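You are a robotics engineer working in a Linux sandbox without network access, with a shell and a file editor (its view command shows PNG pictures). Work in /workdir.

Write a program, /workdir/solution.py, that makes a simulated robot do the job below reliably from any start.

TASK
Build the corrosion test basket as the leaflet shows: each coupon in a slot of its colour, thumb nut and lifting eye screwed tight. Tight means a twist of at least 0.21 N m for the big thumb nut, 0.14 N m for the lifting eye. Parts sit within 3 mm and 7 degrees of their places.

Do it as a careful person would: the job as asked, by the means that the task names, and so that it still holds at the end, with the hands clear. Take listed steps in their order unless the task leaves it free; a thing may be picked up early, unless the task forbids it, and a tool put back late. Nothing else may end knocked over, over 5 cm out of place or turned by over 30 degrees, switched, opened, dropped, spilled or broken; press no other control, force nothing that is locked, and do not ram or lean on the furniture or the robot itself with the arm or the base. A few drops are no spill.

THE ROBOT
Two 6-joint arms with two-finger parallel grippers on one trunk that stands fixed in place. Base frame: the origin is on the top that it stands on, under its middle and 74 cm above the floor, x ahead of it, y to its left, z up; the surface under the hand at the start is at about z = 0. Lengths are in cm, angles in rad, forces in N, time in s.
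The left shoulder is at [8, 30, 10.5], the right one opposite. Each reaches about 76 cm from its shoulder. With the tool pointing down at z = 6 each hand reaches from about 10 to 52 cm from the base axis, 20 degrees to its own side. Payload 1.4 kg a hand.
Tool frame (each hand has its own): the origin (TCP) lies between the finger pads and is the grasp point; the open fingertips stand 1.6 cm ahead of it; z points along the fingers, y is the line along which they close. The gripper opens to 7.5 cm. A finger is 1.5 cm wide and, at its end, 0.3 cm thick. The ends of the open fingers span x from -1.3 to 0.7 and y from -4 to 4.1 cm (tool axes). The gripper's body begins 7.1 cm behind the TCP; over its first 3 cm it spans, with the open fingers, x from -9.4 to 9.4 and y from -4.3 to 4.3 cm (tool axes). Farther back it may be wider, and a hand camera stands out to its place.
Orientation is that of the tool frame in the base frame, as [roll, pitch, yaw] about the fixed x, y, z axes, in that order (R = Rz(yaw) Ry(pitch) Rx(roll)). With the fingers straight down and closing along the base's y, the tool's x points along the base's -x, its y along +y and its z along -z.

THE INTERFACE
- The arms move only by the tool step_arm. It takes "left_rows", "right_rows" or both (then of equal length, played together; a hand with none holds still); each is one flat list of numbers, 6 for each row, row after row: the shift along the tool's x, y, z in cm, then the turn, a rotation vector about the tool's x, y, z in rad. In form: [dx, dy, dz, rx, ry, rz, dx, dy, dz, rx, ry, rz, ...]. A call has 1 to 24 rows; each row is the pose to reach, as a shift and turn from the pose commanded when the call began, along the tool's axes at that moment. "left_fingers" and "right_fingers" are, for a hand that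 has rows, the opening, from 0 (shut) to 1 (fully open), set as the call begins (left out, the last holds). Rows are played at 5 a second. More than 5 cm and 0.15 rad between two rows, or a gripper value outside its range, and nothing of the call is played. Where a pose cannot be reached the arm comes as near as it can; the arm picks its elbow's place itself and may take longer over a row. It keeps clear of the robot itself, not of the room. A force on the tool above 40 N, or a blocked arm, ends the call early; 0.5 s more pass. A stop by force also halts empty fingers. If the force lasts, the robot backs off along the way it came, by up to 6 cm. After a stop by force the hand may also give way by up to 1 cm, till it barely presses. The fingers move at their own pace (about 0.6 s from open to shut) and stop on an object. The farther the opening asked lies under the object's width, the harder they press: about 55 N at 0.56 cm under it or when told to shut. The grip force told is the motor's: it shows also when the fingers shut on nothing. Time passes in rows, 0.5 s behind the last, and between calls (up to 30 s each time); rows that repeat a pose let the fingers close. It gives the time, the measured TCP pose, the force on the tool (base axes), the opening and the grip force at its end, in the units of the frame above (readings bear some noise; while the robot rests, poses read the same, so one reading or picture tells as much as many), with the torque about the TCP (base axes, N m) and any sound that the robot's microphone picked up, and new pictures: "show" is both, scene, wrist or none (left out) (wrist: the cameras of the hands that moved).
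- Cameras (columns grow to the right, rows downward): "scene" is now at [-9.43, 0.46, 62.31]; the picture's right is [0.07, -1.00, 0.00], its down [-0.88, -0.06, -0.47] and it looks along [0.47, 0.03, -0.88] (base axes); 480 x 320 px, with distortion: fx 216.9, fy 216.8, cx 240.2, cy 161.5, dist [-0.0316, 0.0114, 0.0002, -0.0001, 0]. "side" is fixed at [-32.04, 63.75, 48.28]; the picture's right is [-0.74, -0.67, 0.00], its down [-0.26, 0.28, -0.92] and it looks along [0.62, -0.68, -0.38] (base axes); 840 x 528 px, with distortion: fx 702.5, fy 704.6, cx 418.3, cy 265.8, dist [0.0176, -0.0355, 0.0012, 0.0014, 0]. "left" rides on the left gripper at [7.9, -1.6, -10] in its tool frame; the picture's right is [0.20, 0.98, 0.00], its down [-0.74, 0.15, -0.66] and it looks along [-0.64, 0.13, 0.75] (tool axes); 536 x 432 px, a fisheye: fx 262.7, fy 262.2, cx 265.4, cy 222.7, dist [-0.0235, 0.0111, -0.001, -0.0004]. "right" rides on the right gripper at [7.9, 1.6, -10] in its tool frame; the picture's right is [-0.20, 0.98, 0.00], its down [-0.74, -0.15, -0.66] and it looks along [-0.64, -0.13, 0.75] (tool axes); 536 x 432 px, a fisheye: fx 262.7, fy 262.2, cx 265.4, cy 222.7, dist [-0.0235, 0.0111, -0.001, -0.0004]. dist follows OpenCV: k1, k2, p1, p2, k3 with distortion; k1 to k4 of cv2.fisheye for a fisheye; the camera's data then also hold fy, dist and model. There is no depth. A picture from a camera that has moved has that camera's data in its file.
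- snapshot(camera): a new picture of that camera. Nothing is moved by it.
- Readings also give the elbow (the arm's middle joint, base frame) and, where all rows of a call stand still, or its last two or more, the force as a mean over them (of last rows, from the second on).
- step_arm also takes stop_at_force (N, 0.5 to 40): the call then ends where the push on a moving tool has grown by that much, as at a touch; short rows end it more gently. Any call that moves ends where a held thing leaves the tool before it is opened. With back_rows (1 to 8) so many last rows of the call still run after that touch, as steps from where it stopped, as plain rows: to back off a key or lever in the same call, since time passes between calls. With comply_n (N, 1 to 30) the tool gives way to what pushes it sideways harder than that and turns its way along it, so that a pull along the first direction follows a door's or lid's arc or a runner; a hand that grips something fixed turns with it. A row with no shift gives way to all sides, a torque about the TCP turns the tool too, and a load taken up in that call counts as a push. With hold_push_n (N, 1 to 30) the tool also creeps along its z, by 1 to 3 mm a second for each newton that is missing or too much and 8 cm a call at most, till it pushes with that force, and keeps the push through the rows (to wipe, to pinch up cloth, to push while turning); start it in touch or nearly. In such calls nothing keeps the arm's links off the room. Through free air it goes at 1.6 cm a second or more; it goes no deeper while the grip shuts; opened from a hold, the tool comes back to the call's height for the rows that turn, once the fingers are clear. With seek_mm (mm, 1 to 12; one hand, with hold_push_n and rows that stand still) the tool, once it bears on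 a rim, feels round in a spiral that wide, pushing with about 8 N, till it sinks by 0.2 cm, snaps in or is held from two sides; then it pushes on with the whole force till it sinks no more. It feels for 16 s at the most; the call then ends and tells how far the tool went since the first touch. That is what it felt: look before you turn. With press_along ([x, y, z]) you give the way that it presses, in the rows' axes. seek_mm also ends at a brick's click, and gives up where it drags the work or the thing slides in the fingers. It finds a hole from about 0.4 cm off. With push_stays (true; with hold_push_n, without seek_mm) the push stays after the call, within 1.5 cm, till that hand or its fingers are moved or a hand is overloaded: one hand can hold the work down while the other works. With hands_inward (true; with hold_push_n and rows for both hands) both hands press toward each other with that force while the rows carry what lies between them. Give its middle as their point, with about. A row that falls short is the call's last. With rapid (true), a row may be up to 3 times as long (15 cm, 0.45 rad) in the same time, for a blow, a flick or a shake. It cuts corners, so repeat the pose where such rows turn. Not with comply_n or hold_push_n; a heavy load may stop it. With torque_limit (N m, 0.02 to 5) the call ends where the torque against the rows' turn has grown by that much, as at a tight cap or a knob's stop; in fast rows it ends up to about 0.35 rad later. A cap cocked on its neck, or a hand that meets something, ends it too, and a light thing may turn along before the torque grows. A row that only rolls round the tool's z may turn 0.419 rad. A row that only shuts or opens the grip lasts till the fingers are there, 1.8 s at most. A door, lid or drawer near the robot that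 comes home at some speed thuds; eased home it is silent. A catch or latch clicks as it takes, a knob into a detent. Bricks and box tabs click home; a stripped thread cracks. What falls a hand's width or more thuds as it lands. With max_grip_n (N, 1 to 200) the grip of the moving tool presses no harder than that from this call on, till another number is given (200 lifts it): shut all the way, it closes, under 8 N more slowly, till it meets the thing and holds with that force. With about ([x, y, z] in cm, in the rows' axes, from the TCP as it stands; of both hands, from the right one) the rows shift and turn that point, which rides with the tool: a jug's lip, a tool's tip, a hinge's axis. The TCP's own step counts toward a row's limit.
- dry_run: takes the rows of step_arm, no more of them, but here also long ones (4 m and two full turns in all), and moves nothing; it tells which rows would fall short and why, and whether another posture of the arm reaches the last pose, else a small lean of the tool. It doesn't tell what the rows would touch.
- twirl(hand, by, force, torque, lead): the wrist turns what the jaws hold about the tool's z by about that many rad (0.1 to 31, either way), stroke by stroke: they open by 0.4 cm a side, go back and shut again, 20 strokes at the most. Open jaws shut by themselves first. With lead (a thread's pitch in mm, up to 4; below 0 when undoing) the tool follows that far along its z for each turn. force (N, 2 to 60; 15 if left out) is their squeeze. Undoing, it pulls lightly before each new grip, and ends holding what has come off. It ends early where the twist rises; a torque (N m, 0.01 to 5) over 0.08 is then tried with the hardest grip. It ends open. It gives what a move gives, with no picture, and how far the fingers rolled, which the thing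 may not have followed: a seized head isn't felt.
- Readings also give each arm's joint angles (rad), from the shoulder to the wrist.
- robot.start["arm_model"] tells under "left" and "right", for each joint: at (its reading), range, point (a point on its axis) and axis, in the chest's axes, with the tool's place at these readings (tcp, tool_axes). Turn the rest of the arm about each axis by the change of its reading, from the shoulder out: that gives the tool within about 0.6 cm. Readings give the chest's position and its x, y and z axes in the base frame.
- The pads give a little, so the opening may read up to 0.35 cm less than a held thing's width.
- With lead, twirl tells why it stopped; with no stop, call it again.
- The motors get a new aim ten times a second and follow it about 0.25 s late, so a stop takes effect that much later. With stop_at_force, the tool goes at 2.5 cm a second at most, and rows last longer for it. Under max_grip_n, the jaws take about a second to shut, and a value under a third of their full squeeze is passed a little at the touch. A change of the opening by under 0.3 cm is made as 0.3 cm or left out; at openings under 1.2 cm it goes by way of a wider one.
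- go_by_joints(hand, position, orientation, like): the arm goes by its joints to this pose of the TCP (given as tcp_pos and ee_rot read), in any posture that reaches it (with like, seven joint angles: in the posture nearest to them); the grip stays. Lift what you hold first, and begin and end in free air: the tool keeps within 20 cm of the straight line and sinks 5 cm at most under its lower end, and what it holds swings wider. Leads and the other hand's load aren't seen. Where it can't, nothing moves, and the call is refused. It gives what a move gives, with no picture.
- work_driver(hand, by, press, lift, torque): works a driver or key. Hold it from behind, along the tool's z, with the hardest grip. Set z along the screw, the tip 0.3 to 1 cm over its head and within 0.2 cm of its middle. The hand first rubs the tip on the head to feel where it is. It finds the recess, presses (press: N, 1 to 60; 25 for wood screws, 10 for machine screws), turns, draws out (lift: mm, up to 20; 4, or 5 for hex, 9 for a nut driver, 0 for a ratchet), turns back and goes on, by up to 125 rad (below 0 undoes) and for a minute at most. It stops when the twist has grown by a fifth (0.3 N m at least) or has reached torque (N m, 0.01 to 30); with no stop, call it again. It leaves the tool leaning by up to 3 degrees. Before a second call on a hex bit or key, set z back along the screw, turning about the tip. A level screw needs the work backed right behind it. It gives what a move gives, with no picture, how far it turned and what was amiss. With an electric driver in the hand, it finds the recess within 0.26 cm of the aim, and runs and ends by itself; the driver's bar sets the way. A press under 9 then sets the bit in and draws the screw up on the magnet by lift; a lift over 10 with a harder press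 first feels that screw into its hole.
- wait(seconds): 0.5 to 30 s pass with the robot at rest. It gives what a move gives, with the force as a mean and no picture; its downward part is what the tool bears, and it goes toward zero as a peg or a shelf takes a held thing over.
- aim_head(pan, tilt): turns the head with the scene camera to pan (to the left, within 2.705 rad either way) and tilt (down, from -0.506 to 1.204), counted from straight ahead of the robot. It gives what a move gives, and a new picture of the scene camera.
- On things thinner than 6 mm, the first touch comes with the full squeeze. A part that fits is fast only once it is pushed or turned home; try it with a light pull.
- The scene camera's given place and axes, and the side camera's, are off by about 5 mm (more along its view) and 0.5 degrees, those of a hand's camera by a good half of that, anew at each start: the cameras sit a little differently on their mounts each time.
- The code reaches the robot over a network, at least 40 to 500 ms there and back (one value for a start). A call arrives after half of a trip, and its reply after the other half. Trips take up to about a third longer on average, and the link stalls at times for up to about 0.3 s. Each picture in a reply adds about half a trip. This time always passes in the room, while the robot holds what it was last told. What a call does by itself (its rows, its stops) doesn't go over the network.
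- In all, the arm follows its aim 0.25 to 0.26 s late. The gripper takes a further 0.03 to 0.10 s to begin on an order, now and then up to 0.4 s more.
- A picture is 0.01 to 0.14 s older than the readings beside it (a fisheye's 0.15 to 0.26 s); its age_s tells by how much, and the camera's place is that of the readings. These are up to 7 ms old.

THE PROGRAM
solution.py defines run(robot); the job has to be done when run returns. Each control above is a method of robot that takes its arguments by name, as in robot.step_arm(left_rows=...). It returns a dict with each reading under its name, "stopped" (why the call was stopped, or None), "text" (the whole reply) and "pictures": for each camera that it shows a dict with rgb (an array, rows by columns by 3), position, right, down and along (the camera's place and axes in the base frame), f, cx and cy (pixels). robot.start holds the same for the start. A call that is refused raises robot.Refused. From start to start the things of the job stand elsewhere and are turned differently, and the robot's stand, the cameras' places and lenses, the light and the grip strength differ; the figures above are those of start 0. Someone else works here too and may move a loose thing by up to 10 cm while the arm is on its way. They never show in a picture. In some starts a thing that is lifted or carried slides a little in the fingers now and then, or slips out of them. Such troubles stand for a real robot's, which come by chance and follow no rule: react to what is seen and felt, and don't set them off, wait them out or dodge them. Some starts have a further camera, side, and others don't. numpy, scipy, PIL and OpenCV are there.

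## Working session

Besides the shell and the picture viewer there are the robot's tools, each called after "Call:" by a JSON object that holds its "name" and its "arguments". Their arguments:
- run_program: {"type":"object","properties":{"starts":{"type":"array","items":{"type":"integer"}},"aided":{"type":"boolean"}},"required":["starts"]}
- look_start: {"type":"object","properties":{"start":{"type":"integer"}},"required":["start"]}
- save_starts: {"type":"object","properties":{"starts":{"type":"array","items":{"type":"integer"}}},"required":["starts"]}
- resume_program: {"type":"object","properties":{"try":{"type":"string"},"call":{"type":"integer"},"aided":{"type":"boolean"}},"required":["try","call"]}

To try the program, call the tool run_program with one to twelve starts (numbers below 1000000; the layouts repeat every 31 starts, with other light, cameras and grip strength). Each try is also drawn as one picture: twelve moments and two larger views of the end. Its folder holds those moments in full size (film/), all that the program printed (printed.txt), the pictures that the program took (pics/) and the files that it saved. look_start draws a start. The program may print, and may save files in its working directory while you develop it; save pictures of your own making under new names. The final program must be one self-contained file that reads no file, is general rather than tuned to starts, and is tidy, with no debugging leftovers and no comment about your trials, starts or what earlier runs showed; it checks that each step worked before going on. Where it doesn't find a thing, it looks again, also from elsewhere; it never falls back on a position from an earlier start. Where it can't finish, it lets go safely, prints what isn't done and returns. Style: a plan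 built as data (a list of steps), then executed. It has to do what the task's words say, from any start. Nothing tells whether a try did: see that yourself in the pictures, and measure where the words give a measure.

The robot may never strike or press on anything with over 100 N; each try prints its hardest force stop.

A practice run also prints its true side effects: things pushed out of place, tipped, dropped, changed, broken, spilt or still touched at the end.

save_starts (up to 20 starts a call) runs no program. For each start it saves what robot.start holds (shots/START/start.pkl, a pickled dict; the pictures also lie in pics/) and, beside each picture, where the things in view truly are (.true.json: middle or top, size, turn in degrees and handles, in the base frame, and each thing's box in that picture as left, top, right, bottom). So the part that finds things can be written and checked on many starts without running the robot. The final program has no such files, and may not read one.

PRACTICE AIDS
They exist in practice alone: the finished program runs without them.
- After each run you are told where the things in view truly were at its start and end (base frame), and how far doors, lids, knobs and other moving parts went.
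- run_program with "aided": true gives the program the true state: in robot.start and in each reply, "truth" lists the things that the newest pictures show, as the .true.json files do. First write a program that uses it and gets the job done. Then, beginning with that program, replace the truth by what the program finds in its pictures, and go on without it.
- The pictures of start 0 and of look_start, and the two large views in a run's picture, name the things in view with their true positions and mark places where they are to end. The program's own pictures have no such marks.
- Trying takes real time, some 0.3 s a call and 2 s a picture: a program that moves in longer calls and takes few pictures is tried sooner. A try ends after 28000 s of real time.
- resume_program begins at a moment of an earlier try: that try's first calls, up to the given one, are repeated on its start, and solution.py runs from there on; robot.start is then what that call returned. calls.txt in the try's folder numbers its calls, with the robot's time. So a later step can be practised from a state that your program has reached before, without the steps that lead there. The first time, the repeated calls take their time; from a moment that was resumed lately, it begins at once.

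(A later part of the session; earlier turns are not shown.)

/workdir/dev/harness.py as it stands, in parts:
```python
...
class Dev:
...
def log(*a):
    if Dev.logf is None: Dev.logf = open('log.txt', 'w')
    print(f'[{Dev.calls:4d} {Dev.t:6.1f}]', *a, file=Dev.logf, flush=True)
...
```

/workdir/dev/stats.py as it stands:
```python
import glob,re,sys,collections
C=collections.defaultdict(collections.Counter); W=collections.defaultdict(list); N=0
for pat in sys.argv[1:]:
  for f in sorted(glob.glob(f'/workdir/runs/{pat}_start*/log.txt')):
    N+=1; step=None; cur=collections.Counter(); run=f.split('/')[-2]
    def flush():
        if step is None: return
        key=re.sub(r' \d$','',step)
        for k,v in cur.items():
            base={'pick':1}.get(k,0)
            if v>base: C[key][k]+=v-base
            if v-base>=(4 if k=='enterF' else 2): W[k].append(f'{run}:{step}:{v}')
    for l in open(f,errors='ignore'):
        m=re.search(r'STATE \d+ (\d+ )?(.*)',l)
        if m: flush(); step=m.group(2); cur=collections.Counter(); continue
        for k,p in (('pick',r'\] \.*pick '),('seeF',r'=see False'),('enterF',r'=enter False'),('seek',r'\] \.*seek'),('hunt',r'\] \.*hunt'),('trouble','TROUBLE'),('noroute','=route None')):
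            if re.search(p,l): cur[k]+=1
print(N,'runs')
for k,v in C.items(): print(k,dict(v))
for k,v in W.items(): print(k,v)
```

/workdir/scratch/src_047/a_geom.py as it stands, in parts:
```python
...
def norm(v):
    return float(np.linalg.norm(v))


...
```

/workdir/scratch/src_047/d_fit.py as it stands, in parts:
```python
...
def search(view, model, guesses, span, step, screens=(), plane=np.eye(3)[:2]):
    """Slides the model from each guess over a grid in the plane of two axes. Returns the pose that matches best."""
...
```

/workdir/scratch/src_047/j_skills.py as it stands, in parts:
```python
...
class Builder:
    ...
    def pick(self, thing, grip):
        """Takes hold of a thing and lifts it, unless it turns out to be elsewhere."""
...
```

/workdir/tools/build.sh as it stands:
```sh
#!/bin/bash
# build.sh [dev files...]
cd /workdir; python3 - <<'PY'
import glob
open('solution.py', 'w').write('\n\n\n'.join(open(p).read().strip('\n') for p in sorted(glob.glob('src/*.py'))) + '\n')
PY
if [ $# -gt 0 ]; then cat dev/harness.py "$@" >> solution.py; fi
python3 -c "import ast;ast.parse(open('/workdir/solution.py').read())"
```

Call:
{"name": "run_program", "arguments": {"starts": [222,223,224,225,226,227,228,229,231,232,233,246], "aided": true}}

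```text
start 222: the program ran to its end; ended at 1434 s after 697 calls; force stops 0; side effects: none; picture: runs/047_start222/film.png
truly, at the start (base frame, cm): basket foot middle [22.0, 9.7, 7.4], turned 177.0 degrees; slotted carrier middle [23.8, 29.4, 1.8], turned 120.0 degrees; keeper disc middle [43.3, 32.2, 1.2], turned -77.0 degrees; copper coupon middle [27.7, -8.2, 3.9], turned -90.0 degrees; brass coupon middle [44.5, -8.1, 3.9], turned -90.0 degrees; steel coupon middle [36.1, -8.2, 3.9], turned -90.0 degrees; copper coupon middle [40.3, -8.2, 3.9], turned -90.0 degrees; brass coupon middle [31.9, -8.2, 3.9], turned -90.0 degrees; steel coupon middle [48.7, -8.1, 3.9], turned -90.0 degrees; guard rod middle [40.3, -14.4, 4.5], turned -90.0 degrees; guard rod middle [44.5, -14.3, 4.5], turned -90.0 degrees; guard rod middle [48.7, -14.3, 4.5], turned -90.0 degrees; spacer sleeve middle [16.9, -7.2, 2.0], turned -116.0 degrees; thick washer middle [27.7, -14.4, 3.1], turned -90.0 degrees; big thumb nut middle [36.3, 11.4, 0.7], turned 60.0 degrees; lifting eye middle [18.8, -12.8, 0.8], turned -1.0 degrees
truly, at the end (base frame, cm): basket foot middle [22.1, 9.7, 7.4], turned 175.0 degrees; slotted carrier middle [22.1, 9.7, 3.4], turned 175.0 degrees; keeper disc middle [22.1, 9.7, 10.4], turned 174.0 degrees; copper coupon middle [18.6, 10.0, 5.5], turned -5.0 degrees; brass coupon middle [24.2, 12.7, 5.5], turned -125.0 degrees; steel coupon middle [23.7, 6.4, 5.5], turned -66.0 degrees; copper coupon middle [25.7, 9.4, 5.5], turned 174.0 degrees; brass coupon middle [20.1, 6.8, 5.5], turned -125.0 degrees; steel coupon middle [20.6, 13.0, 5.5], turned -66.0 degrees; guard rod middle [21.7, 5.2, 6.1], turned 84.0 degrees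; guard rod middle [26.3, 11.6, 6.1], turned -155.0 degrees; guard rod middle [18.4, 12.4, 6.1], turned -7.0 degrees; thick washer middle [22.1, 9.8, 11.8], turned 174.0 degrees; big thumb nut middle [22.1, 9.7, 12.7], turned -90.0 degrees; lifting eye middle [22.1, 9.7, 16.0], turned 172.0 degrees; port stopper middle [26.3, 59.5, 10.7], turned -90.0 degrees
steel coupon at [ 1.78 -3.16  2.  ] tilt 180
t 1433.4 calls 697

start 223: the program ran to its end; ended at 1199 s after 616 calls; force stops 0; side effects: none; picture: runs/047_start223/film.png
truly, at the start (base frame, cm): basket foot middle [11.6, 11.1, 7.4], turned -179.0 degrees; slotted carrier middle [22.5, 27.3, 1.8], turned -85.0 degrees; keeper disc middle [39.5, 24.0, 1.2], turned 73.0 degrees; copper coupon middle [24.3, -6.3, 3.9], turned -93.0 degrees; brass coupon middle [41.1, -7.0, 3.9], turned -93.0 degrees; steel coupon middle [32.7, -6.7, 3.9], turned -93.0 degrees; copper coupon middle [36.9, -6.8, 3.9], turned -93.0 degrees; brass coupon middle [28.5, -6.5, 3.9], turned -93.0 degrees; steel coupon middle [45.3, -7.2, 3.9], turned -93.0 degrees; guard rod middle [36.6, -13.0, 4.5], turned -93.0 degrees; guard rod middle [40.8, -13.2, 4.5], turned -93.0 degrees; guard rod middle [45.0, -13.4, 4.5], turned -93.0 degrees; spacer sleeve middle [21.5, 0.3, 2.0], turned 26.0 degrees; thick washer middle [24.0, -12.5, 3.1], turned -93.0 degrees; big thumb nut middle [44.6, 12.0, 0.7], turned -178.0 degrees; lifting eye middle [44.7, -24.2, 0.8], turned -5.0 degrees
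truly, at the end (base frame, cm): basket foot middle [21.7, 9.1, 7.4], turned 52.0 degrees; slotted carrier middle [21.8, 9.0, 3.4], turned 52.0 degrees; keeper disc middle [21.7, 9.0, 10.4], turned 51.0 degrees; copper coupon middle [24.0, 11.8, 5.5], turned 52.0 degrees; brass coupon middle [23.1, 5.7, 5.5], turned -68.0 degrees; steel coupon middle [18.2, 9.6, 5.5], turned -8.0 degrees; copper coupon middle [19.5, 6.3, 5.5], turned -128.0 degrees; brass coupon middle [20.4, 12.4, 5.5], turned -68.0 degrees; steel coupon middle [25.3, 8.5, 5.5], turned 172.0 degrees; guard rod middle [18.2, 11.9, 6.1], turned -38.0 degrees; guard rod middle [21.1, 4.5, 6.1], turned 82.0 degrees; guard rod middle [26.1, 10.7, 6.1], turned -39.0 degrees; spacer sleeve middle [21.8, 9.0, 7.2], turned -119.0 degrees; thick washer middle [21.7, 9.0, 11.8], turned -39.0 degrees; big thumb nut middle [21.7, 9.1, 12.7], turned -154.0 degrees; lifting eye middle [21.7, 9.1, 16.0], turned -159.0 degrees
ALL IN PLACE
t 1198.9 calls 616

start 224: the program ran to its end; ended at 1154 s after 611 calls; force stops 0; side effects: none; picture: runs/047_start224/film.png
truly, at the start (base frame, cm): basket foot middle [25.0, 2.0, 7.4], turned 177.0 degrees; slotted carrier middle [18.4, 19.9, 1.8], turned 110.0 degrees; keeper disc middle [39.5, 11.8, 1.2], turned 5.0 degrees; copper coupon middle [24.5, -10.5, 3.9], turned -89.0 degrees; brass coupon middle [41.3, -10.2, 3.9], turned -89.0 degrees; steel coupon middle [32.9, -10.4, 3.9], turned -89.0 degrees; copper coupon middle [37.1, -10.3, 3.9], turned -89.0 degrees; brass coupon middle [28.7, -10.4, 3.9], turned -89.0 degrees; steel coupon middle [45.5, -10.2, 3.9], turned -89.0 degrees; guard rod middle [37.2, -16.5, 4.5],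 turned -89.0 degrees; guard rod middle [41.4, -16.4, 4.5], turned -89.0 degrees; guard rod middle [45.6, -16.4, 4.5], turned -89.0 degrees; spacer sleeve middle [18.9, -10.4, 2.0], turned 125.0 degrees; thick washer middle [24.6, -16.7, 3.1], turned -89.0 degrees; big thumb nut middle [36.6, 0.9, 0.7], turned 57.0 degrees; lifting eye middle [29.4, 13.2, 0.8], turned -167.0 degrees
truly, at the end (base frame, cm): basket foot middle [18.2, 0.0, 7.4], turned -80.0 degrees; slotted carrier middle [18.2, 0.1, 3.4], turned -79.0 degrees; keeper disc middle [18.2, 0.1, 10.4], turned 41.0 degrees; copper coupon middle [18.7, -3.5, 5.5], turned -79.0 degrees; brass coupon middle [14.8, 1.3, 5.5], turned -19.0 degrees; steel coupon middle [21.1, 2.3, 5.5], turned -139.0 degrees; copper coupon middle [17.7, 3.7, 5.5], turned -79.0 degrees; brass coupon middle [21.7, -1.1, 5.5], turned 161.0 degrees; steel coupon middle [15.5, -2.3, 5.5], turned -139.0 degrees; guard rod middle [22.7, 1.0, 6.1], turned -169.0 degrees; guard rod middle [15.2, 3.6, 6.1], turned -125.0 degrees; guard rod middle [16.7, -4.2, 6.1], turned -64.0 degrees; spacer sleeve middle [18.2, 0.0, 7.2], turned -16.0 degrees; thick washer middle [18.2, 0.1, 11.8], turned -170.0 degrees; big thumb nut middle [18.2, 0.0, 12.7], turned -51.0 degrees; lifting eye middle [18.2, 0.0, 16.0], turned -21.0 degrees
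ALL IN PLACE
t 1153.6 calls 611

start 225: the program ran to its end; ended at 1426 s after 624 calls; force stops 0; side effects: none; picture: runs/047_start225/film.png
truly, at the start (base frame, cm): basket foot middle [25.6, 16.1, 7.4], turned -91.0 degrees; slotted carrier middle [25.1, 32.1, 1.8], turned 70.0 degrees; keeper disc middle [41.4, 5.4, 1.2], turned 77.0 degrees; copper coupon middle [15.8, -7.3, 3.9], turned -114.0 degrees; brass coupon middle [31.1, -14.1, 3.9], turned -114.0 degrees; steel coupon middle [23.5, -10.7, 3.9], turned -114.0 degrees; copper coupon middle [27.3, -12.4, 3.9], turned -114.0 degrees; brass coupon middle [19.6, -9.0, 3.9], turned -114.0 degrees; steel coupon middle [35.0, -15.8, 3.9], turned -114.0 degrees; guard rod middle [24.8, -18.1, 4.5], turned -114.0 degrees; guard rod middle [28.6, -19.8, 4.5], turned -114.0 degrees; guard rod middle [32.5, -21.5, 4.5], turned -114.0 degrees; spacer sleeve middle [27.6, 0.3, 2.0], turned -85.0 degrees; thick washer middle [13.3, -13.0, 3.1], turned -114.0 degrees; big thumb nut middle [39.1, 28.3, 0.7], turned 166.0 degrees; lifting eye middle [16.5, 5.4, 0.8], turned -70.0 degrees
truly, at the end (base frame, cm): basket foot middle [27.8, 11.8, 7.4], turned -108.0 degrees; slotted carrier middle [27.9, 11.7, 3.4], turned -108.0 degrees; keeper disc middle [27.9, 11.8, 10.4], turned 12.0 degrees; copper coupon middle [26.7, 8.3, 5.5], turned -108.0 degrees; brass coupon middle [25.7, 14.5, 5.5], turned -48.0 degrees; steel coupon middle [31.4, 12.4, 5.5], turned 12.0 degrees; copper coupon middle [28.8, 15.2, 5.5], turned -108.0 degrees; brass coupon middle [30.4, 9.1, 5.5], turned -48.0 degrees; steel coupon middle [24.4, 11.0, 5.5], turned -168.0 degrees; guard rod middle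 [32.3, 10.3, 6.1], turned -93.0 degrees; guard rod middle [27.0, 16.3, 6.1], turned -138.0 degrees; guard rod middle [24.4, 8.7, 6.1], turned 177.0 degrees; spacer sleeve middle [27.9, 11.7, 7.2], turned -26.0 degrees; thick washer middle [27.9, 11.7, 11.8], turned 162.0 degrees; big thumb nut middle [27.8, 11.8, 12.7], turned 51.0 degrees; lifting eye middle [27.8, 11.8, 16.0], turned 10.0 degrees
ALL IN PLACE
t 1424.7 calls 624

start 226: the program ran to its end; ended at 1190 s after 584 calls; force stops 0; side effects: none; picture: runs/047_start226/film.png
truly, at the start (base frame, cm): basket foot middle [33.9, 2.0, 7.4], turned 85.0 degrees; slotted carrier middle [14.5, 13.7, 1.8], turned -170.0 degrees; keeper disc middle [34.6, 20.6, 1.2], turned -94.0 degrees; copper coupon middle [18.8, -12.5, 3.9], turned -90.0 degrees; brass coupon middle [35.6, -12.6, 3.9], turned -90.0 degrees; steel coupon middle [27.2, -12.6, 3.9], turned -90.0 degrees; copper coupon middle [31.4, -12.6, 3.9], turned -90.0 degrees; brass coupon middle [23.0, -12.5, 3.9], turned -90.0 degrees; steel coupon middle [39.8, -12.7, 3.9], turned -90.0 degrees; guard rod middle [31.3, -18.8, 4.5], turned -90.0 degrees; guard rod middle [35.5, -18.8, 4.5], turned -90.0 degrees; guard rod middle [39.7, -18.9, 4.5], turned -90.0 degrees; spacer sleeve middle [44.1, -25.9, 2.0], turned -62.0 degrees; thick washer middle [18.7, -18.7, 3.1], turned -90.0 degrees; big thumb nut middle [28.6, -29.1, 0.7], turned 87.0 degrees; lifting eye middle [1.4, -9.4, 0.8], turned -137.0 degrees
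truly, at the end (base frame, cm): basket foot middle [21.8, 3.0, 7.4], turned -7.0 degrees; slotted carrier middle [21.9, 3.0, 3.4], turned -8.0 degrees; keeper disc middle [21.8, 3.0, 10.4], turned -128.0 degrees; copper coupon middle [25.5, 2.5, 5.5], turned 172.0 degrees; brass coupon middle [19.7, 0.2, 5.5], turned -128.0 degrees; steel coupon middle [20.7, 6.4, 5.5], turned -68.0 degrees; copper coupon middle [18.3, 3.5, 5.5], turned -8.0 degrees; brass coupon middle [24.1, 5.9, 5.5], turned -128.0 degrees; steel coupon middle [23.2, -0.3, 5.5], turned -68.0 degrees; guard rod middle [22.5, 7.6, 6.1], turned -98.0 degrees; guard rod middle [17.6, 1.3, 6.1], turned -68.0 degrees; guard rod middle [25.5, 0.1, 6.1], turned -98.0 degrees; spacer sleeve middle [21.8, 3.1, 7.2], turned -26.0 degrees; thick washer middle [21.9, 2.9, 11.8], turned -98.0 degrees; big thumb nut middle [21.8, 3.0, 12.7], turned 54.0 degrees; lifting eye middle [21.8, 3.0, 16.0], turned -5.0 degrees
ALL IN PLACE
t 1189.8 calls 584

start 227: the program ran to its end; ended at 1281 s after 641 calls; force stops 0; side effects: none; picture: runs/047_start227/film.png
truly, at the start (base frame, cm): basket foot middle [28.6, 21.0, 7.4], turned -97.0 degrees; slotted carrier middle [24.8, 38.2, 1.8], turned 125.0 degrees; keeper disc middle [43.7, 25.1, 1.2], turned -6.0 degrees; copper coupon middle [21.0, 3.7, 3.9], turned -108.0 degrees; brass coupon middle [37.0, -1.6, 3.9], turned -108.0 degrees; steel coupon middle [29.0, 1.0, 3.9], turned -108.0 degrees; copper coupon middle [33.0, -0.3, 3.9], turned -108.0 degrees; brass coupon middle [25.0, 2.3, 3.9], turned -108.0 degrees; steel coupon middle [40.9, -3.0, 3.9], turned -108.0 degrees; guard rod middle [31.0, -6.2, 4.5], turned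 -108.0 degrees; guard rod middle [35.0, -7.5, 4.5], turned -108.0 degrees; guard rod middle [39.0, -8.9, 4.5], turned -108.0 degrees; spacer sleeve middle [15.1, 15.3, 2.0], turned -111.0 degrees; thick washer middle [19.1, -2.2, 3.1], turned -108.0 degrees; big thumb nut middle [15.0, 11.7, 0.7], turned -177.0 degrees; lifting eye middle [50.9, -13.3, 0.8], turned 15.0 degrees
truly, at the end (base frame, cm): basket foot middle [26.9, 14.2, 7.4], turned -88.0 degrees; slotted carrier middle [26.9, 14.1, 3.4], turned -90.0 degrees; keeper disc middle [27.0, 14.1, 10.4], turned 30.0 degrees; copper coupon middle [27.0, 10.5, 5.5], turned -90.0 degrees; brass coupon middle [23.9, 16.0, 5.5], turned -30.0 degrees; steel coupon middle [30.1, 15.9, 5.5], turned 31.0 degrees; copper coupon middle [26.9, 17.7, 5.5], turned -90.0 degrees; brass coupon middle [30.2, 12.5, 5.5], turned -30.0 degrees; steel coupon middle [23.8, 12.3, 5.5], turned 30.0 degrees; guard rod middle [31.5, 14.1, 6.1], turned 105.0 degrees; guard rod middle [24.6, 18.0, 6.1], turned 151.0 degrees; guard rod middle [24.6, 10.1, 6.1], turned -89.0 degrees; spacer sleeve middle [26.9, 14.1, 7.2], turned -80.0 degrees; thick washer middle [26.9, 14.1, 11.8], turned 176.0 degrees; big thumb nut middle [26.9, 14.2, 12.7], turned -137.0 degrees; lifting eye middle [26.9, 14.2, 16.0], turned -167.0 degrees
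ALL IN PLACE
t 1280.5 calls 641

start 228: the program ran to its end; ended at 1184 s after 579 calls; force stops 0; side effects: none; picture: runs/047_start228/film.png
truly, at the start (base frame, cm): basket foot middle [36.6, 0.0, 7.4], turned 110.0 degrees; slotted carrier middle [18.5, 9.8, 1.8], turned 75.0 degrees; keeper disc middle [40.7, 25.2, 1.2], turned -149.0 degrees; copper coupon middle [26.4, -13.8, 3.9], turned -93.0 degrees; brass coupon middle [43.2, -14.6, 3.9], turned -93.0 degrees; steel coupon middle [34.8, -14.2, 3.9], turned -93.0 degrees; copper coupon middle [39.0, -14.4, 3.9], turned -93.0 degrees; brass coupon middle [30.6, -14.0, 3.9], turned -93.0 degrees; steel coupon middle [47.4, -14.8, 3.9], turned -93.0 degrees; guard rod middle [38.7, -20.6, 4.5], turned -93.0 degrees; guard rod middle [42.9, -20.8, 4.5], turned -93.0 degrees; guard rod middle [47.1, -21.0, 4.5], turned -93.0 degrees; spacer sleeve middle [14.2, -10.5, 2.0], turned 99.0 degrees; thick washer middle [26.1, -20.0, 3.1], turned -93.0 degrees; big thumb nut middle [21.1, -7.9, 0.7], turned 2.0 degrees; lifting eye middle [13.5, -21.5, 0.8], turned 97.0 degrees
truly, at the end (base frame, cm): basket foot middle [27.1, 0.2, 7.4], turned 124.0 degrees; slotted carrier middle [27.1, 0.1, 3.4], turned 125.0 degrees; keeper disc middle [27.1, 0.1, 10.4], turned 124.0 degrees; copper coupon middle [25.1, 3.1, 5.5], turned -55.0 degrees; brass coupon middle [30.7, 0.5, 5.5], turned -175.0 degrees; steel coupon middle [25.6, -3.1, 5.5], turned -115.0 degrees; copper coupon middle [29.1, -2.8, 5.5], turned 124.0 degrees; brass coupon middle [23.6, -0.3, 5.5], turned -175.0 degrees; steel coupon middle [28.5, 3.5, 5.5], turned -115.0 degrees; guard rod middle [23.3,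 -2.4, 6.1], turned 169.0 degrees; guard rod middle [31.3, -1.8, 6.1], turned -176.0 degrees; guard rod middle [26.8, 4.7, 6.1], turned -40.0 degrees; spacer sleeve middle [27.1, 0.2, 7.2], turned 90.0 degrees; thick washer middle [27.1, 0.2, 11.8], turned 34.0 degrees; big thumb nut middle [27.1, 0.2, 12.7], turned -171.0 degrees; lifting eye middle [27.1, 0.2, 16.0], turned 124.0 degrees
ALL IN PLACE
t 1183.3 calls 579

start 229: the simulator could not run this start; take another

start 231: the program ran to its end; ended at 1124 s after 578 calls; force stops 0; side effects: none; picture: runs/047_start231/film.png
truly, at the start (base frame, cm): basket foot middle [31.0, 3.2, 7.4], turned 107.0 degrees; slotted carrier middle [12.2, 13.8, 1.8], turned 121.0 degrees; keeper disc middle [36.4, 20.0, 1.2], turned -93.0 degrees; copper coupon middle [24.7, -10.5, 3.9], turned -89.0 degrees; brass coupon middle [41.5, -10.3, 3.9], turned -89.0 degrees; steel coupon middle [33.1, -10.4, 3.9], turned -89.0 degrees; copper coupon middle [37.3, -10.4, 3.9], turned -89.0 degrees; brass coupon middle [28.9, -10.5, 3.9], turned -89.0 degrees; steel coupon middle [45.7, -10.3, 3.9], turned -89.0 degrees; guard rod middle [37.4, -16.6, 4.5], turned -89.0 degrees; guard rod middle [41.6, -16.5, 4.5], turned -89.0 degrees; guard rod middle [45.8, -16.5, 4.5], turned -89.0 degrees; spacer sleeve middle [20.0, -0.7, 2.0], turned 115.0 degrees; thick washer middle [24.8, -16.7, 3.1], turned -89.0 degrees; big thumb nut middle [8.8, -2.4, 0.7], turned 0.0 degrees; lifting eye middle [46.5, -25.9, 0.8], turned -171.0 degrees
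truly, at the end (base frame, cm): basket foot middle [25.6, 6.5, 7.4], turned -3.0 degrees; slotted carrier middle [25.6, 6.4, 3.4], turned -4.0 degrees; keeper disc middle [25.6, 6.4, 10.4], turned -125.0 degrees; copper coupon middle [29.2, 6.2, 5.5], turned -4.0 degrees; brass coupon middle [23.4, 3.6, 5.5], turned -124.0 degrees; steel coupon middle [24.0, 9.7, 5.5], turned -64.0 degrees; copper coupon middle [22.1, 6.9, 5.5], turned -4.0 degrees; brass coupon middle [27.8, 9.3, 5.5], turned -124.0 degrees; steel coupon middle [27.0, 3.1, 5.5], turned -64.0 degrees; guard rod middle [25.9, 11.0, 6.1], turned -95.0 degrees; guard rod middle [21.5, 4.4, 6.1], turned -49.0 degrees; guard rod middle [29.4, 3.8, 6.1], turned -64.0 degrees; spacer sleeve middle [25.6, 6.4, 7.2], turned -25.0 degrees; thick washer middle [25.6, 6.4, 11.8], turned -95.0 degrees; big thumb nut middle [25.6, 6.5, 12.7], turned 18.0 degrees; lifting eye middle [25.6, 6.5, 16.0], turned 129.0 degrees
ALL IN PLACE
t 1124.2 calls 578

start 232: the program ran to its end; ended at 1180 s after 624 calls; force stops 0; side effects: none; picture: runs/047_start232/film.png
truly, at the start (base frame, cm): basket foot middle [20.0, 8.5, 7.4], turned 93.0 degrees; slotted carrier middle [21.9, 30.3, 1.8], turned -107.0 degrees; keeper disc middle [37.7, 18.9, 1.2], turned -87.0 degrees; copper coupon middle [23.8, -5.8, 3.9], turned -80.0 degrees; brass coupon middle [40.4, -3.0, 3.9], turned -80.0 degrees; steel coupon middle [32.1, -4.4, 3.9], turned -80.0 degrees; copper coupon middle [36.2, -3.7, 3.9], turned -80.0 degrees; brass coupon middle [27.9, -5.1, 3.9], turned -80.0 degrees; steel coupon middle [44.5, -2.3, 3.9], turned -80.0 degrees; guard rod middle [37.3, -9.8, 4.5], turned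 -80.0 degrees; guard rod middle [41.4, -9.1, 4.5], turned -80.0 degrees; guard rod middle [45.5, -8.4, 4.5], turned -80.0 degrees; spacer sleeve middle [17.9, -11.8, 2.0], turned -92.0 degrees; thick washer middle [24.8, -11.9, 3.1], turned -80.0 degrees; big thumb nut middle [8.3, -2.5, 0.7], turned -176.0 degrees; lifting eye middle [12.4, 18.5, 0.8], turned -100.0 degrees
truly, at the end (base frame, cm): basket foot middle [28.0, 6.1, 7.4], turned 59.0 degrees; slotted carrier middle [28.0, 6.1, 3.4], turned 59.0 degrees; keeper disc middle [28.0, 6.1, 10.4], turned -62.0 degrees; copper coupon middle [29.9, 9.2, 5.5], turned 59.0 degrees; brass coupon middle [29.6, 2.8, 5.5], turned -61.0 degrees; steel coupon middle [24.4, 6.1, 5.5], turned 179.0 degrees; copper coupon middle [26.2, 3.0, 5.5], turned -121.0 degrees; brass coupon middle [26.2, 9.1, 5.5], turned -61.0 degrees; steel coupon middle [31.7, 6.0, 5.5], turned 179.0 degrees; guard rod middle [24.1, 8.5, 6.1], turned -31.0 degrees; guard rod middle [28.0, 1.5, 6.1], turned 89.0 degrees; guard rod middle [32.1, 8.3, 6.1], turned -47.0 degrees; spacer sleeve middle [28.0, 6.1, 7.2], turned 147.0 degrees; thick washer middle [28.0, 6.1, 11.8], turned 179.0 degrees; big thumb nut middle [28.0, 6.1, 12.7], turned -157.0 degrees; lifting eye middle [28.0, 6.1, 16.0], turned 133.0 degrees
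ALL IN PLACE
t 1179.7 calls 624

start 233: the program ran to its end; ended at 1214 s after 625 calls; force stops 0; side effects: none; picture: runs/047_start233/film.png
truly, at the start (base frame, cm): basket foot middle [19.4, -10.4, 7.4], turned -172.0 degrees; slotted carrier middle [12.9, 10.4, 1.8], turned -171.0 degrees; keeper disc middle [36.1, 3.7, 1.2], turned -106.0 degrees; copper coupon middle [25.4, -29.7, 3.9], turned -84.0 degrees; brass coupon middle [42.1, -27.9, 3.9], turned -84.0 degrees; steel coupon middle [33.7, -28.8, 3.9], turned -84.0 degrees; copper coupon middle [37.9, -28.4, 3.9], turned -84.0 degrees; brass coupon middle [29.5, -29.3, 3.9], turned -84.0 degrees; steel coupon middle [46.2, -27.5, 3.9], turned -84.0 degrees; guard rod middle [38.6, -34.5, 4.5], turned -84.0 degrees; guard rod middle [42.7, -34.1, 4.5], turned -84.0 degrees; guard rod middle [46.9, -33.6, 4.5], turned -84.0 degrees; spacer sleeve middle [53.7, -33.0, 2.0], turned 73.0 degrees; thick washer middle [26.0, -35.9, 3.1], turned -84.0 degrees; big thumb nut middle [16.0, -30.1, 0.7], turned -97.0 degrees; lifting eye middle [37.0, -13.8, 0.8], turned -56.0 degrees
truly, at the end (base frame, cm): basket foot middle [18.0, -5.0, 7.4], turned -130.0 degrees; slotted carrier middle [18.0, -5.0, 3.4], turned -129.0 degrees; keeper disc middle [18.0, -5.0, 10.4], turned 111.0 degrees; copper coupon middle [15.7, -7.8, 5.5], turned 51.0 degrees; brass coupon middle [16.7, -1.7, 5.5], turned -69.0 degrees; steel coupon middle [21.6, -5.6, 5.5], turned 171.0 degrees; copper coupon middle [20.3, -2.2, 5.5], turned -129.0 degrees; brass coupon middle [19.2, -8.3, 5.5], turned 111.0 degrees; steel coupon middle [14.5, -4.2, 5.5], turned -9.0 degrees; guard rod middle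 [21.5, -7.9, 6.1], turned 141.0 degrees; guard rod middle [18.7, -0.5, 6.1], turned -85.0 degrees; guard rod middle [13.7, -6.6, 6.1], turned 66.0 degrees; spacer sleeve middle [17.9, -4.9, 7.2], turned 124.0 degrees; thick washer middle [18.0, -4.9, 11.8], turned 140.0 degrees; big thumb nut middle [18.0, -5.0, 12.7], turned -146.0 degrees; lifting eye middle [18.0, -5.0, 16.0], turned 123.0 degrees
ALL IN PLACE
t 1213.7 calls 625

start 246: the program ran to its end; ended at 1360 s after 624 calls; force stops 0; side effects: none; picture: runs/047_start246/film.png
truly, at the start (base frame, cm): basket foot middle [36.6, 10.3, 7.4], turned -120.0 degrees; slotted carrier middle [14.9, 13.4, 1.8], turned -128.0 degrees; keeper disc middle [34.9, 28.2, 1.2], turned 132.0 degrees; copper coupon middle [23.1, -13.7, 3.9], turned -74.0 degrees; brass coupon middle [39.2, -9.0, 3.9], turned -74.0 degrees; steel coupon middle [31.1, -11.4, 3.9], turned -74.0 degrees; copper coupon middle [35.2, -10.2, 3.9], turned -74.0 degrees; brass coupon middle [27.1, -12.5, 3.9], turned -74.0 degrees; steel coupon middle [43.3, -7.9, 3.9], turned -74.0 degrees; guard rod middle [36.9, -16.2, 4.5], turned -74.0 degrees; guard rod middle [40.9, -15.0, 4.5], turned -74.0 degrees; guard rod middle [45.0, -13.9, 4.5], turned -74.0 degrees; spacer sleeve middle [49.2, 3.6, 2.0], turned 158.0 degrees; thick washer middle [24.8, -19.6, 3.1], turned -74.0 degrees; big thumb nut middle [54.1, -15.4, 0.7], turned -30.0 degrees; lifting eye middle [6.5, -6.7, 0.8], turned -168.0 degrees
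truly, at the end (base frame, cm): basket foot middle [28.9, 10.2, 7.4], turned -108.0 degrees; slotted carrier middle [28.9, 10.2, 3.4], turned -108.0 degrees; keeper disc middle [28.9, 10.2, 10.4], turned 12.0 degrees; copper coupon middle [27.8, 6.8, 5.5], turned -108.0 degrees; brass coupon middle [26.6, 12.9, 5.5], turned -48.0 degrees; steel coupon middle [32.5, 10.9, 5.5], turned 12.0 degrees; copper coupon middle [30.1, 13.6, 5.5], turned -107.0 degrees; brass coupon middle [31.3, 7.5, 5.5], turned -48.0 degrees; steel coupon middle [25.4, 9.4, 5.5], turned 12.0 degrees; guard rod middle [33.3, 8.8, 6.1], turned -48.0 degrees; guard rod middle [28.0, 14.7, 6.1], turned -153.0 degrees; guard rod middle [25.5, 7.1, 6.1], turned -123.0 degrees; spacer sleeve middle [28.9, 10.3, 7.2], turned -101.0 degrees; thick washer middle [28.9, 10.2, 11.8], turned -138.0 degrees; big thumb nut middle [28.9, 10.2, 12.7], turned -34.0 degrees; lifting eye middle [28.9, 10.2, 16.0], turned 15.0 degrees
ALL IN PLACE
t 1359.2 calls 624
```

```bash
cd /workdir; python3 dev/stats.py 047 | cut -c1-700; grep -a TROUBLE runs/047_start*/log.txt | cut -c1-170; python3 - <<'E'
import json,glob
f=sorted(glob.glob('/workdir/runs/047_start222/pics/*.true.json')) or sorted(glob.glob('/workdir/shots/0/pics/*.true.json'))
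d=json.load(open(f[0])); print(f[0]); print([t for t in (d if isinstance(d,list) else d['things']) if 'coupon' in t['name']][0])
E
cat dev/slip.py dev/r4.py; ls runs | awk -F_ '{print $1}' | uniq -c | tail -22 | paste - - - - - -
```

```text
11 runs
fit carrier {'noroute': 2, 'pick': 1, 'trouble': 1, 'enterF': 2}
fit sleeve {'enterF': 20, 'noroute': 5}
fit coupon {'noroute': 1, 'enterF': 19, 'seeF': 8, 'pick': 3, 'trouble': 1, 'hunt': 1}
fit guard rod {'pick': 1, 'trouble': 1, 'hunt': 1, 'seeF': 9}
fit eye {'pick': 12, 'seeF': 1, 'seek': 1, 'noroute': 5, 'trouble': 1}
fit nut {'enterF': 2, 'pick': 1}
screw nut {'noroute': 8}
fit keeper {'pick': 1, 'trouble': 1, 'seeF': 2}
fit washer {'noroute': 1}
noroute ['047_start222:fit carrier:2', '047_start226:fit sleeve:2', '047_start226:fit eye:5', '047_start232:fit sleeve:2']
enterF ['047_start222:fit sleeve:4', '047_start224:fit sleeve:5', '047_start227:fit sleeve:4', '047_start246:fit sleeve:5']
pick ['047_start222:fit coupon 6:4', '047_start223:fit eye:3', '047_start226:fit eye:4']
seeF ['047_start222:fit guard rod 3:2', '047_start233:fit keeper:2']
runs/047_start222/log.txt:[ 219  465.1] TROUBLE the right arm was stopped: stopped in row 5 (right hand): the held thing left the tool; the commanded pose is now the meas
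runs/047_start222/log.txt:[ 338  738.7] TROUBLE the right arm was stopped: stopped in row 5 (right hand): the held thing left the tool; the commanded pose is now the meas
runs/047_start223/log.txt:[  58  146.0] TROUBLE the left arm was stopped: stopped in row 6 (left hand): the held thing left the tool; the commanded pose is now the measur
runs/047_start226/log.txt:[ 454  934.6] TROUBLE the left arm finds no free way
runs/047_start233/log.txt:[ 292  586.0] TROUBLE the right arm was stopped: stopped in row 6 (right hand): the held thing left the tool; the commanded pose is now the meas
/workdir/shots/0/pics/000_left.true.json
{'name': 'copper coupon', 'centre': [23.0, -13.3, 3.9], 'size': [2.0, 0.3, 7.0], 'yaw': -89.0, 'tilt': 0, 'foot_top_z': [0.4, 7.4]}
# ---- simulated slips: Dev.slips maps a part's name to the number of commands after the grip at which it is let go
Dev.slips = {}; Dev.fuse = None
_play = Arm.play
def _play_slip(self, commands, opening=None, **options):
    if Dev.fuse is not None and Dev.fuse[0] is self and opening is None:
        commands = np.array(commands)
        if len(commands) > Dev.fuse[1]:
            k, Dev.fuse = Dev.fuse[1], None
            if k: _play(self, commands[:k], **options)
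            try: _play(self, np.r_[commands[k:k + 2]], self.gap + 0.45)
            except Trouble: pass
            _play(self, [self.aim] * 3, 0)
            self.aim_known = True
            log('SIMULATED SLIP at', self.pose[:3, 3])
            raise Trouble('simulated slip')
        Dev.fuse[1] -= len(commands)
    return _play(self, commands, opening, **options)
Arm.play = _play_slip
_fits = Handle.fits
def _fits_slip(self, gap):
    f = sys._getframe(1)
    if f.f_code.co_name == 'pick' and f.f_locals['thing'].name in Dev.slips and _fits(self, gap):
        Dev.fuse = [f.f_locals['arm'], Dev.slips.pop(f.f_locals['thing'].name)]
    return _fits(self, gap)
Handle.fits = _fits_slip
def go_on(robot, b, first):
    for step in PLAN[first:]:
        try:
            save_state(b, f'{PLAN.index(step)} {step.action} {step.part}')
            b.perform(step)
        except Exception as e:
            log(traceback.format_exc()); print('FAIL', step.action, step.part, repr(e))
            if not isinstance(e, Trouble) or b.bench.held() or step.part.split()[0] not in ('coupon', 'guard', 'washer'): break
    else:
        b.perform(CLEAR_HANDS); save_state(b, 'end')
        e = evaluate(robot); log('EVAL', e); print(e)
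    print('t', Dev.t, 'calls', Dev.calls)
def run(robot):
    rng = np.random.default_rng(int(abs(robot.start['left_tcp_pos'][0]) * 1000 + robot.start['right_tcp_pos'][2] * 100))
    names = ['sleeve', *[f'coupon {i + 1}' for i in rng.choice(6, 2, replace=False)], f'guard rod {rng.integers(1, 4)}', 'washer', 'nut', 'eye']
    Dev.slips = {n: int(rng.integers(7, 17)) for n in names}; print(Dev.slips)
    robot = Wrapped(robot); go_on(robot, Builder(robot, PLAN), 0)
      8 026	      8 027	      4 028	     11 029	     12 030	      1 031
     12 032	     12 033	      1 034	      1 035	      1 036	     12 037
     12 038	     12 039	     12 040	      4 041	      6 042	     12 043
      8 044	     12 045	      1 046	     11 047		
```

```bash
cd /workdir; cat > dev/t21.py <<'E'
import glob,re,numpy as np
vec=lambda s: np.array([float(x) for x in re.findall(r'-?\d+\.?\d*',s)])
for f in sorted(glob.glob('/workdir/runs/0[34]*_start*/log.txt')):
    L=open(f,errors='ignore').read().split('\n'); drop=None; first=None
    for i,l in enumerate(L):
        if 'left the tool' in l and 'TROUBLE' in l or 'SIMULATED SLIP' in l:
            real='SIMULATED' not in l
            m=[re.search(r'tcp \[(.*?)\]',x) for x in L[i:i+5]]; m=[x for x in m if x]
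            p=[re.search(r'=pick.*tcp \[(.*?)\]',x) for x in L[max(i-12,0):i]]; p=[x for x in p if x]
            drop=vec(m[0].group(1)) if m else None; first=None; src=vec(p[-1].group(1)) if p else None; lying=None
        m=re.search(r'=see True \w+ (coupon \d|sleeve|guard rod \d) est \[(.*?)\] yaw (\S+) tilt (\S+)(.*) TRUE \[(.*?)\] z0 \S+ yaw \S+ tilt (\d+)',l)
        if m and drop is not None:
            est,tilt,true,ttilt=vec(m.group(2)),float(m.group(4)),vec(m.group(6)),int(m.group(7))
            held='inhand' in m.group(5)
            if not held and 80<tilt<100 and 80<ttilt<100:
                if first is None: first=true
                if np.linalg.norm(true-first)<1.5 and lying!='moved': lying=(est,true)
                else: drop=None
            elif held and 60<tilt<120: pass
            elif held and tilt<20 and isinstance(lying,tuple):
                est,true=lying; down=(est-true)[:2]*(1 if ttilt<90 else -1); down/=np.linalg.norm(down)
                to=(drop-true)[:2]; mv=(drop-src)[:2] if src is not None else np.zeros(2)
                print(f.split('/')[-2],m.group(1),'real' if real else 'sim ','flipped' if ttilt>90 else 'kept   ','h %.0f dist %.1f cos(bottom,to drop) %.2f cos(bottom,motion) %.2f'%(drop[2],np.linalg.norm(to),down@to/np.linalg.norm(to),down@mv/max(np.linalg.norm(mv),1e-6)))
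                drop=None
E
python3 dev/t21.py
```

```text
032_start123 guard rod 2 real kept    h 18 dist 20.2 cos(bottom,to drop) 0.89 cos(bottom,motion) 0.00
032_start125 guard rod 3 real kept    h 19 dist 1.8 cos(bottom,to drop) 0.63 cos(bottom,motion) -0.71
033_start129 coupon 5 real flipped h 20 dist 1.8 cos(bottom,to drop) 0.99 cos(bottom,motion) -0.66
037_start130 coupon 5 real flipped h 13 dist 2.7 cos(bottom,to drop) -0.38 cos(bottom,motion) -0.50
047_start222 guard rod 3 real kept    h 15 dist 5.6 cos(bottom,to drop) -0.22 cos(bottom,motion) -0.25
```

```bash
cd /workdir; python3 - <<'E'
import glob,re,numpy as np
for part in ('nut','eye'):
  print(part)
  for f in sorted(glob.glob('/workdir/runs/04[47]_start*/log.txt')):
    s=open(f,errors='ignore').read()
    seg=re.search(rf'STATE \d+ \d+ screw {part}(.*?)STATE',s,re.S).group(1)
    R=[(float(m.group(1)),float(m.group(2)),int(m.group(3).split()[-1])) for m in re.finditer(r'gap (?:[0-4]\.\d+) F.*?lag \[(?P<l>.*?)\] M (\S+) tw (\S+)'.replace('(?P<l>.*?)','.*?').replace('lag \\[.*?\\] M (\\S+) tw (\\S+)','(?=lag)(?:(?=.* M (\\S+) tw (\\S+))lag \\[(.*?)\\])'),seg)]
    R=np.array(R); n=len(R)
    print(f.split('/')[-2],'free tw %.2f±%.2f'%(np.median(R[:n//2,1]),R[:n//2,1].std()),'| last M',R[-7:,0],'lag',R[-4:,2].astype(int),'tw',R[-1,1])
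E
```

```text
nut
044_start199 free tw 0.02±0.02 | last M [0.02 0.01 0.04 0.   0.07 0.32 0.45] lag [ -7 -17 -39 -56] tw 0.48
044_start203 free tw 0.03±0.03 | last M [0.03 0.   0.02 0.17 0.24 0.33 0.41] lag [-19 -34 -37 -53] tw 0.44
044_start204 free tw 0.02±0.02 | last M [0.05 0.01 0.03 0.17 0.3  0.33 0.47] lag [-30 -36 -44 -62] tw 0.52
044_start205 free tw 0.04±0.02 | last M [0.04 0.06 0.06 0.12 0.21 0.31 0.35] lag [-34 -41 -45 -54] tw 0.41
044_start206 free tw 0.01±0.02 | last M [-0.01  0.06  0.01  0.03  0.08  0.24  0.36] lag [  8   2 -41 -56] tw 0.43
044_start207 free tw 0.05±0.02 | last M [0.02 0.03 0.02 0.08 0.11 0.16 0.32] lag [-14 -13 -42 -56] tw 0.41
044_start208 free tw 0.04±0.03 | last M [ 0.02  0.04 -0.01  0.05  0.15  0.37  0.41] lag [-15 -24 -37 -56] tw 0.45
044_start209 free tw -0.01±0.02 | last M [0.02 0.01 0.   0.08 0.05 0.08 0.42] lag [  0 -11  -2 -39] tw 0.38
047_start222 free tw 0.04±0.02 | last M [0.03 0.   0.03 0.03 0.14 0.22 0.35] lag [-19 -34 -44 -50] tw 0.4
047_start223 free tw 0.04±0.03 | last M [0.09 0.02 0.08 0.06 0.26 0.21 0.36] lag [-18 -33 -36 -50] tw 0.4
047_start224 free tw 0.04±0.02 | last M [0.05 0.03 0.11 0.27 0.28 0.22 0.4 ] lag [-44 -42 -48 -49] tw 0.41
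047_start225 free tw 0.03±0.02 | last M [0.08 0.05 0.01 0.06 0.03 0.05 0.34] lag [ -3  -4 -21 -55] tw 0.41
047_start226 free tw 0.02±0.03 | last M [0.03 0.02 0.07 0.01 0.06 0.27 0.36] lag [-15 -18 -38 -49] tw 0.4
047_start227 free tw -0.01±0.03 | last M [0.08 0.02 0.05 0.11 0.31 0.31 0.57] lag [ -6 -32 -37 -56] tw 0.53
047_start228 free tw 0.00±0.02 | last M [0.01 0.01 0.03 0.02 0.18 0.24 0.41] lag [ -6 -35 -43 -58] tw 0.47
047_start231 free tw 0.03±0.02 | last M [0.04 0.06 0.05 0.01 0.19 0.19 0.35] lag [-23 -36 -40 -51] tw 0.4
047_start232 free tw 0.04±0.02 | last M [0.03 0.03 0.03 0.04 0.12 0.23 0.42] lag [-13 -30 -42 -59] tw 0.47
047_start233 free tw 0.00±0.02 | last M [ 0.03  0.04  0.03 -0.01  0.03  0.21  0.38] lag [ 11   6 -39 -53] tw 0.43
047_start246 free tw 0.01±0.02 | last M [ 0.01 -0.01  0.04  0.14  0.18  0.27  0.51] lag [-32 -39 -49 -57] tw 0.51
eye
044_start199 free tw 0.03±0.03 | last M [ 0.02  0.02 -0.03  0.02  0.23  0.21  0.31] lag [-11 -14 -26 -38] tw 0.32
044_start203 free tw 0.00±0.03 | last M [ 0.05  0.   -0.01  0.02  0.08  0.19  0.4 ] lag [ -4  -8 -31 -41] tw 0.38
044_start204 free tw -0.02±0.02 | last M [0.03 0.02 0.06 0.11 0.14 0.28 0.44] lag [-15 -24 -37 -50] tw 0.44
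044_start205 free tw 0.04±0.02 | last M [0.04 0.03 0.05 0.08 0.18 0.26 0.32] lag [-23 -29 -37 -49] tw 0.37
044_start206 free tw 0.00±0.02 | last M [ 0.02 -0.01  0.03  0.13  0.18  0.29  0.4 ] lag [-11 -23 -34 -52] tw 0.43
044_start207 free tw 0.03±0.02 | last M [0.03 0.02 0.04 0.02 0.02 0.21 0.3 ] lag [-12 -12 -31 -50] tw 0.37
044_start208 free tw 0.05±0.02 | last M [0.03 0.05 0.24 0.14 0.09 0.31 0.31] lag [-30 -21 -43 -47] tw 0.36
044_start209 free tw -0.01±0.02 | last M [0.08 0.02 0.02 0.05 0.24 0.3  0.29] lag [ -6 -34 -33 -37] tw 0.3
047_start222 free tw 0.03±0.02 | last M [ 0.04  0.02 -0.01  0.15  0.23  0.2   0.39] lag [-20 -32 -28 -45] tw 0.39
047_start223 free tw 0.03±0.02 | last M [0.07 0.01 0.04 0.03 0.19 0.38 0.29] lag [ -7 -18 -50 -38] tw 0.31
047_start224 free tw 0.04±0.02 | last M [0.09 0.02 0.04 0.11 0.21 0.17 0.37] lag [-20 -23 -28 -51] tw 0.41
047_start225 free tw 0.06±0.02 | last M [0.   0.04 0.07 0.04 0.13 0.11 0.23] lag [-24 -29 -37 -45] tw 0.31
047_start226 free tw 0.03±0.02 | last M [0.02 0.   0.03 0.07 0.02 0.2  0.35] lag [ -7 -15 -39 -53] tw 0.41
047_start227 free tw -0.04±0.02 | last M [0.03 0.02 0.01 0.01 0.1  0.25 0.35] lag [  0   3 -16 -36] tw 0.33
047_start228 free tw -0.01±0.02 | last M [-0.02  0.04  0.02  0.12  0.16  0.21  0.37] lag [-15 -19 -23 -39] tw 0.35
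047_start231 free tw 0.04±0.02 | last M [ 0.04 -0.03  0.01  0.04  0.21  0.14  0.37] lag [-11 -34 -36 -63] tw 0.47
047_start232 free tw 0.04±0.02 | last M [-0.01 -0.05  0.02  0.15  0.22  0.18  0.4 ] lag [-23 -31 -40 -64] tw 0.49
047_start233 free tw -0.03±0.03 | last M [-0.01  0.    0.03  0.    0.07  0.25  0.34] lag [  8 -13 -38 -33] tw 0.31
047_start246 free tw 0.03±0.02 | last M [0.03 0.03 0.03 0.02 0.03 0.27 0.37] lag [-12 -12 -35 -51] tw 0.41
```

```bash
cd /workdir; python3 - <<'E'
s=open('dev/r4.py').read()
a=s.index("    names = ["); b=s.index("    Dev.slips = {n")
s=s[:a]+"    names = [f'coupon {rng.integers(1, 7)}', f'guard rod {rng.integers(1, 4)}', *rng.choice(['sleeve', 'washer', 'nut', 'eye', 'keeper'], 3, replace=False)]\n"+s[b:].replace("{n: int(rng.integers(7, 17))","{str(n): int(rng.integers(7, 14))")
open('dev/r5.py','w').write(s)
E
tail -5 dev/r5.py; tools/build.sh dev/trace.py dev/r1.py dev/slip.py dev/r5.py
```

```text
def run(robot):
    rng = np.random.default_rng(int(abs(robot.start['left_tcp_pos'][0]) * 1000 + robot.start['right_tcp_pos'][2] * 100))
    names = [f'coupon {rng.integers(1, 7)}', f'guard rod {rng.integers(1, 4)}', *rng.choice(['sleeve', 'washer', 'nut', 'eye', 'keeper'], 3, replace=False)]
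    Dev.slips = {str(n): int(rng.integers(7, 14)) for n in names}; print(Dev.slips)
    robot = Wrapped(robot); go_on(robot, Builder(robot, PLAN), 0)
```

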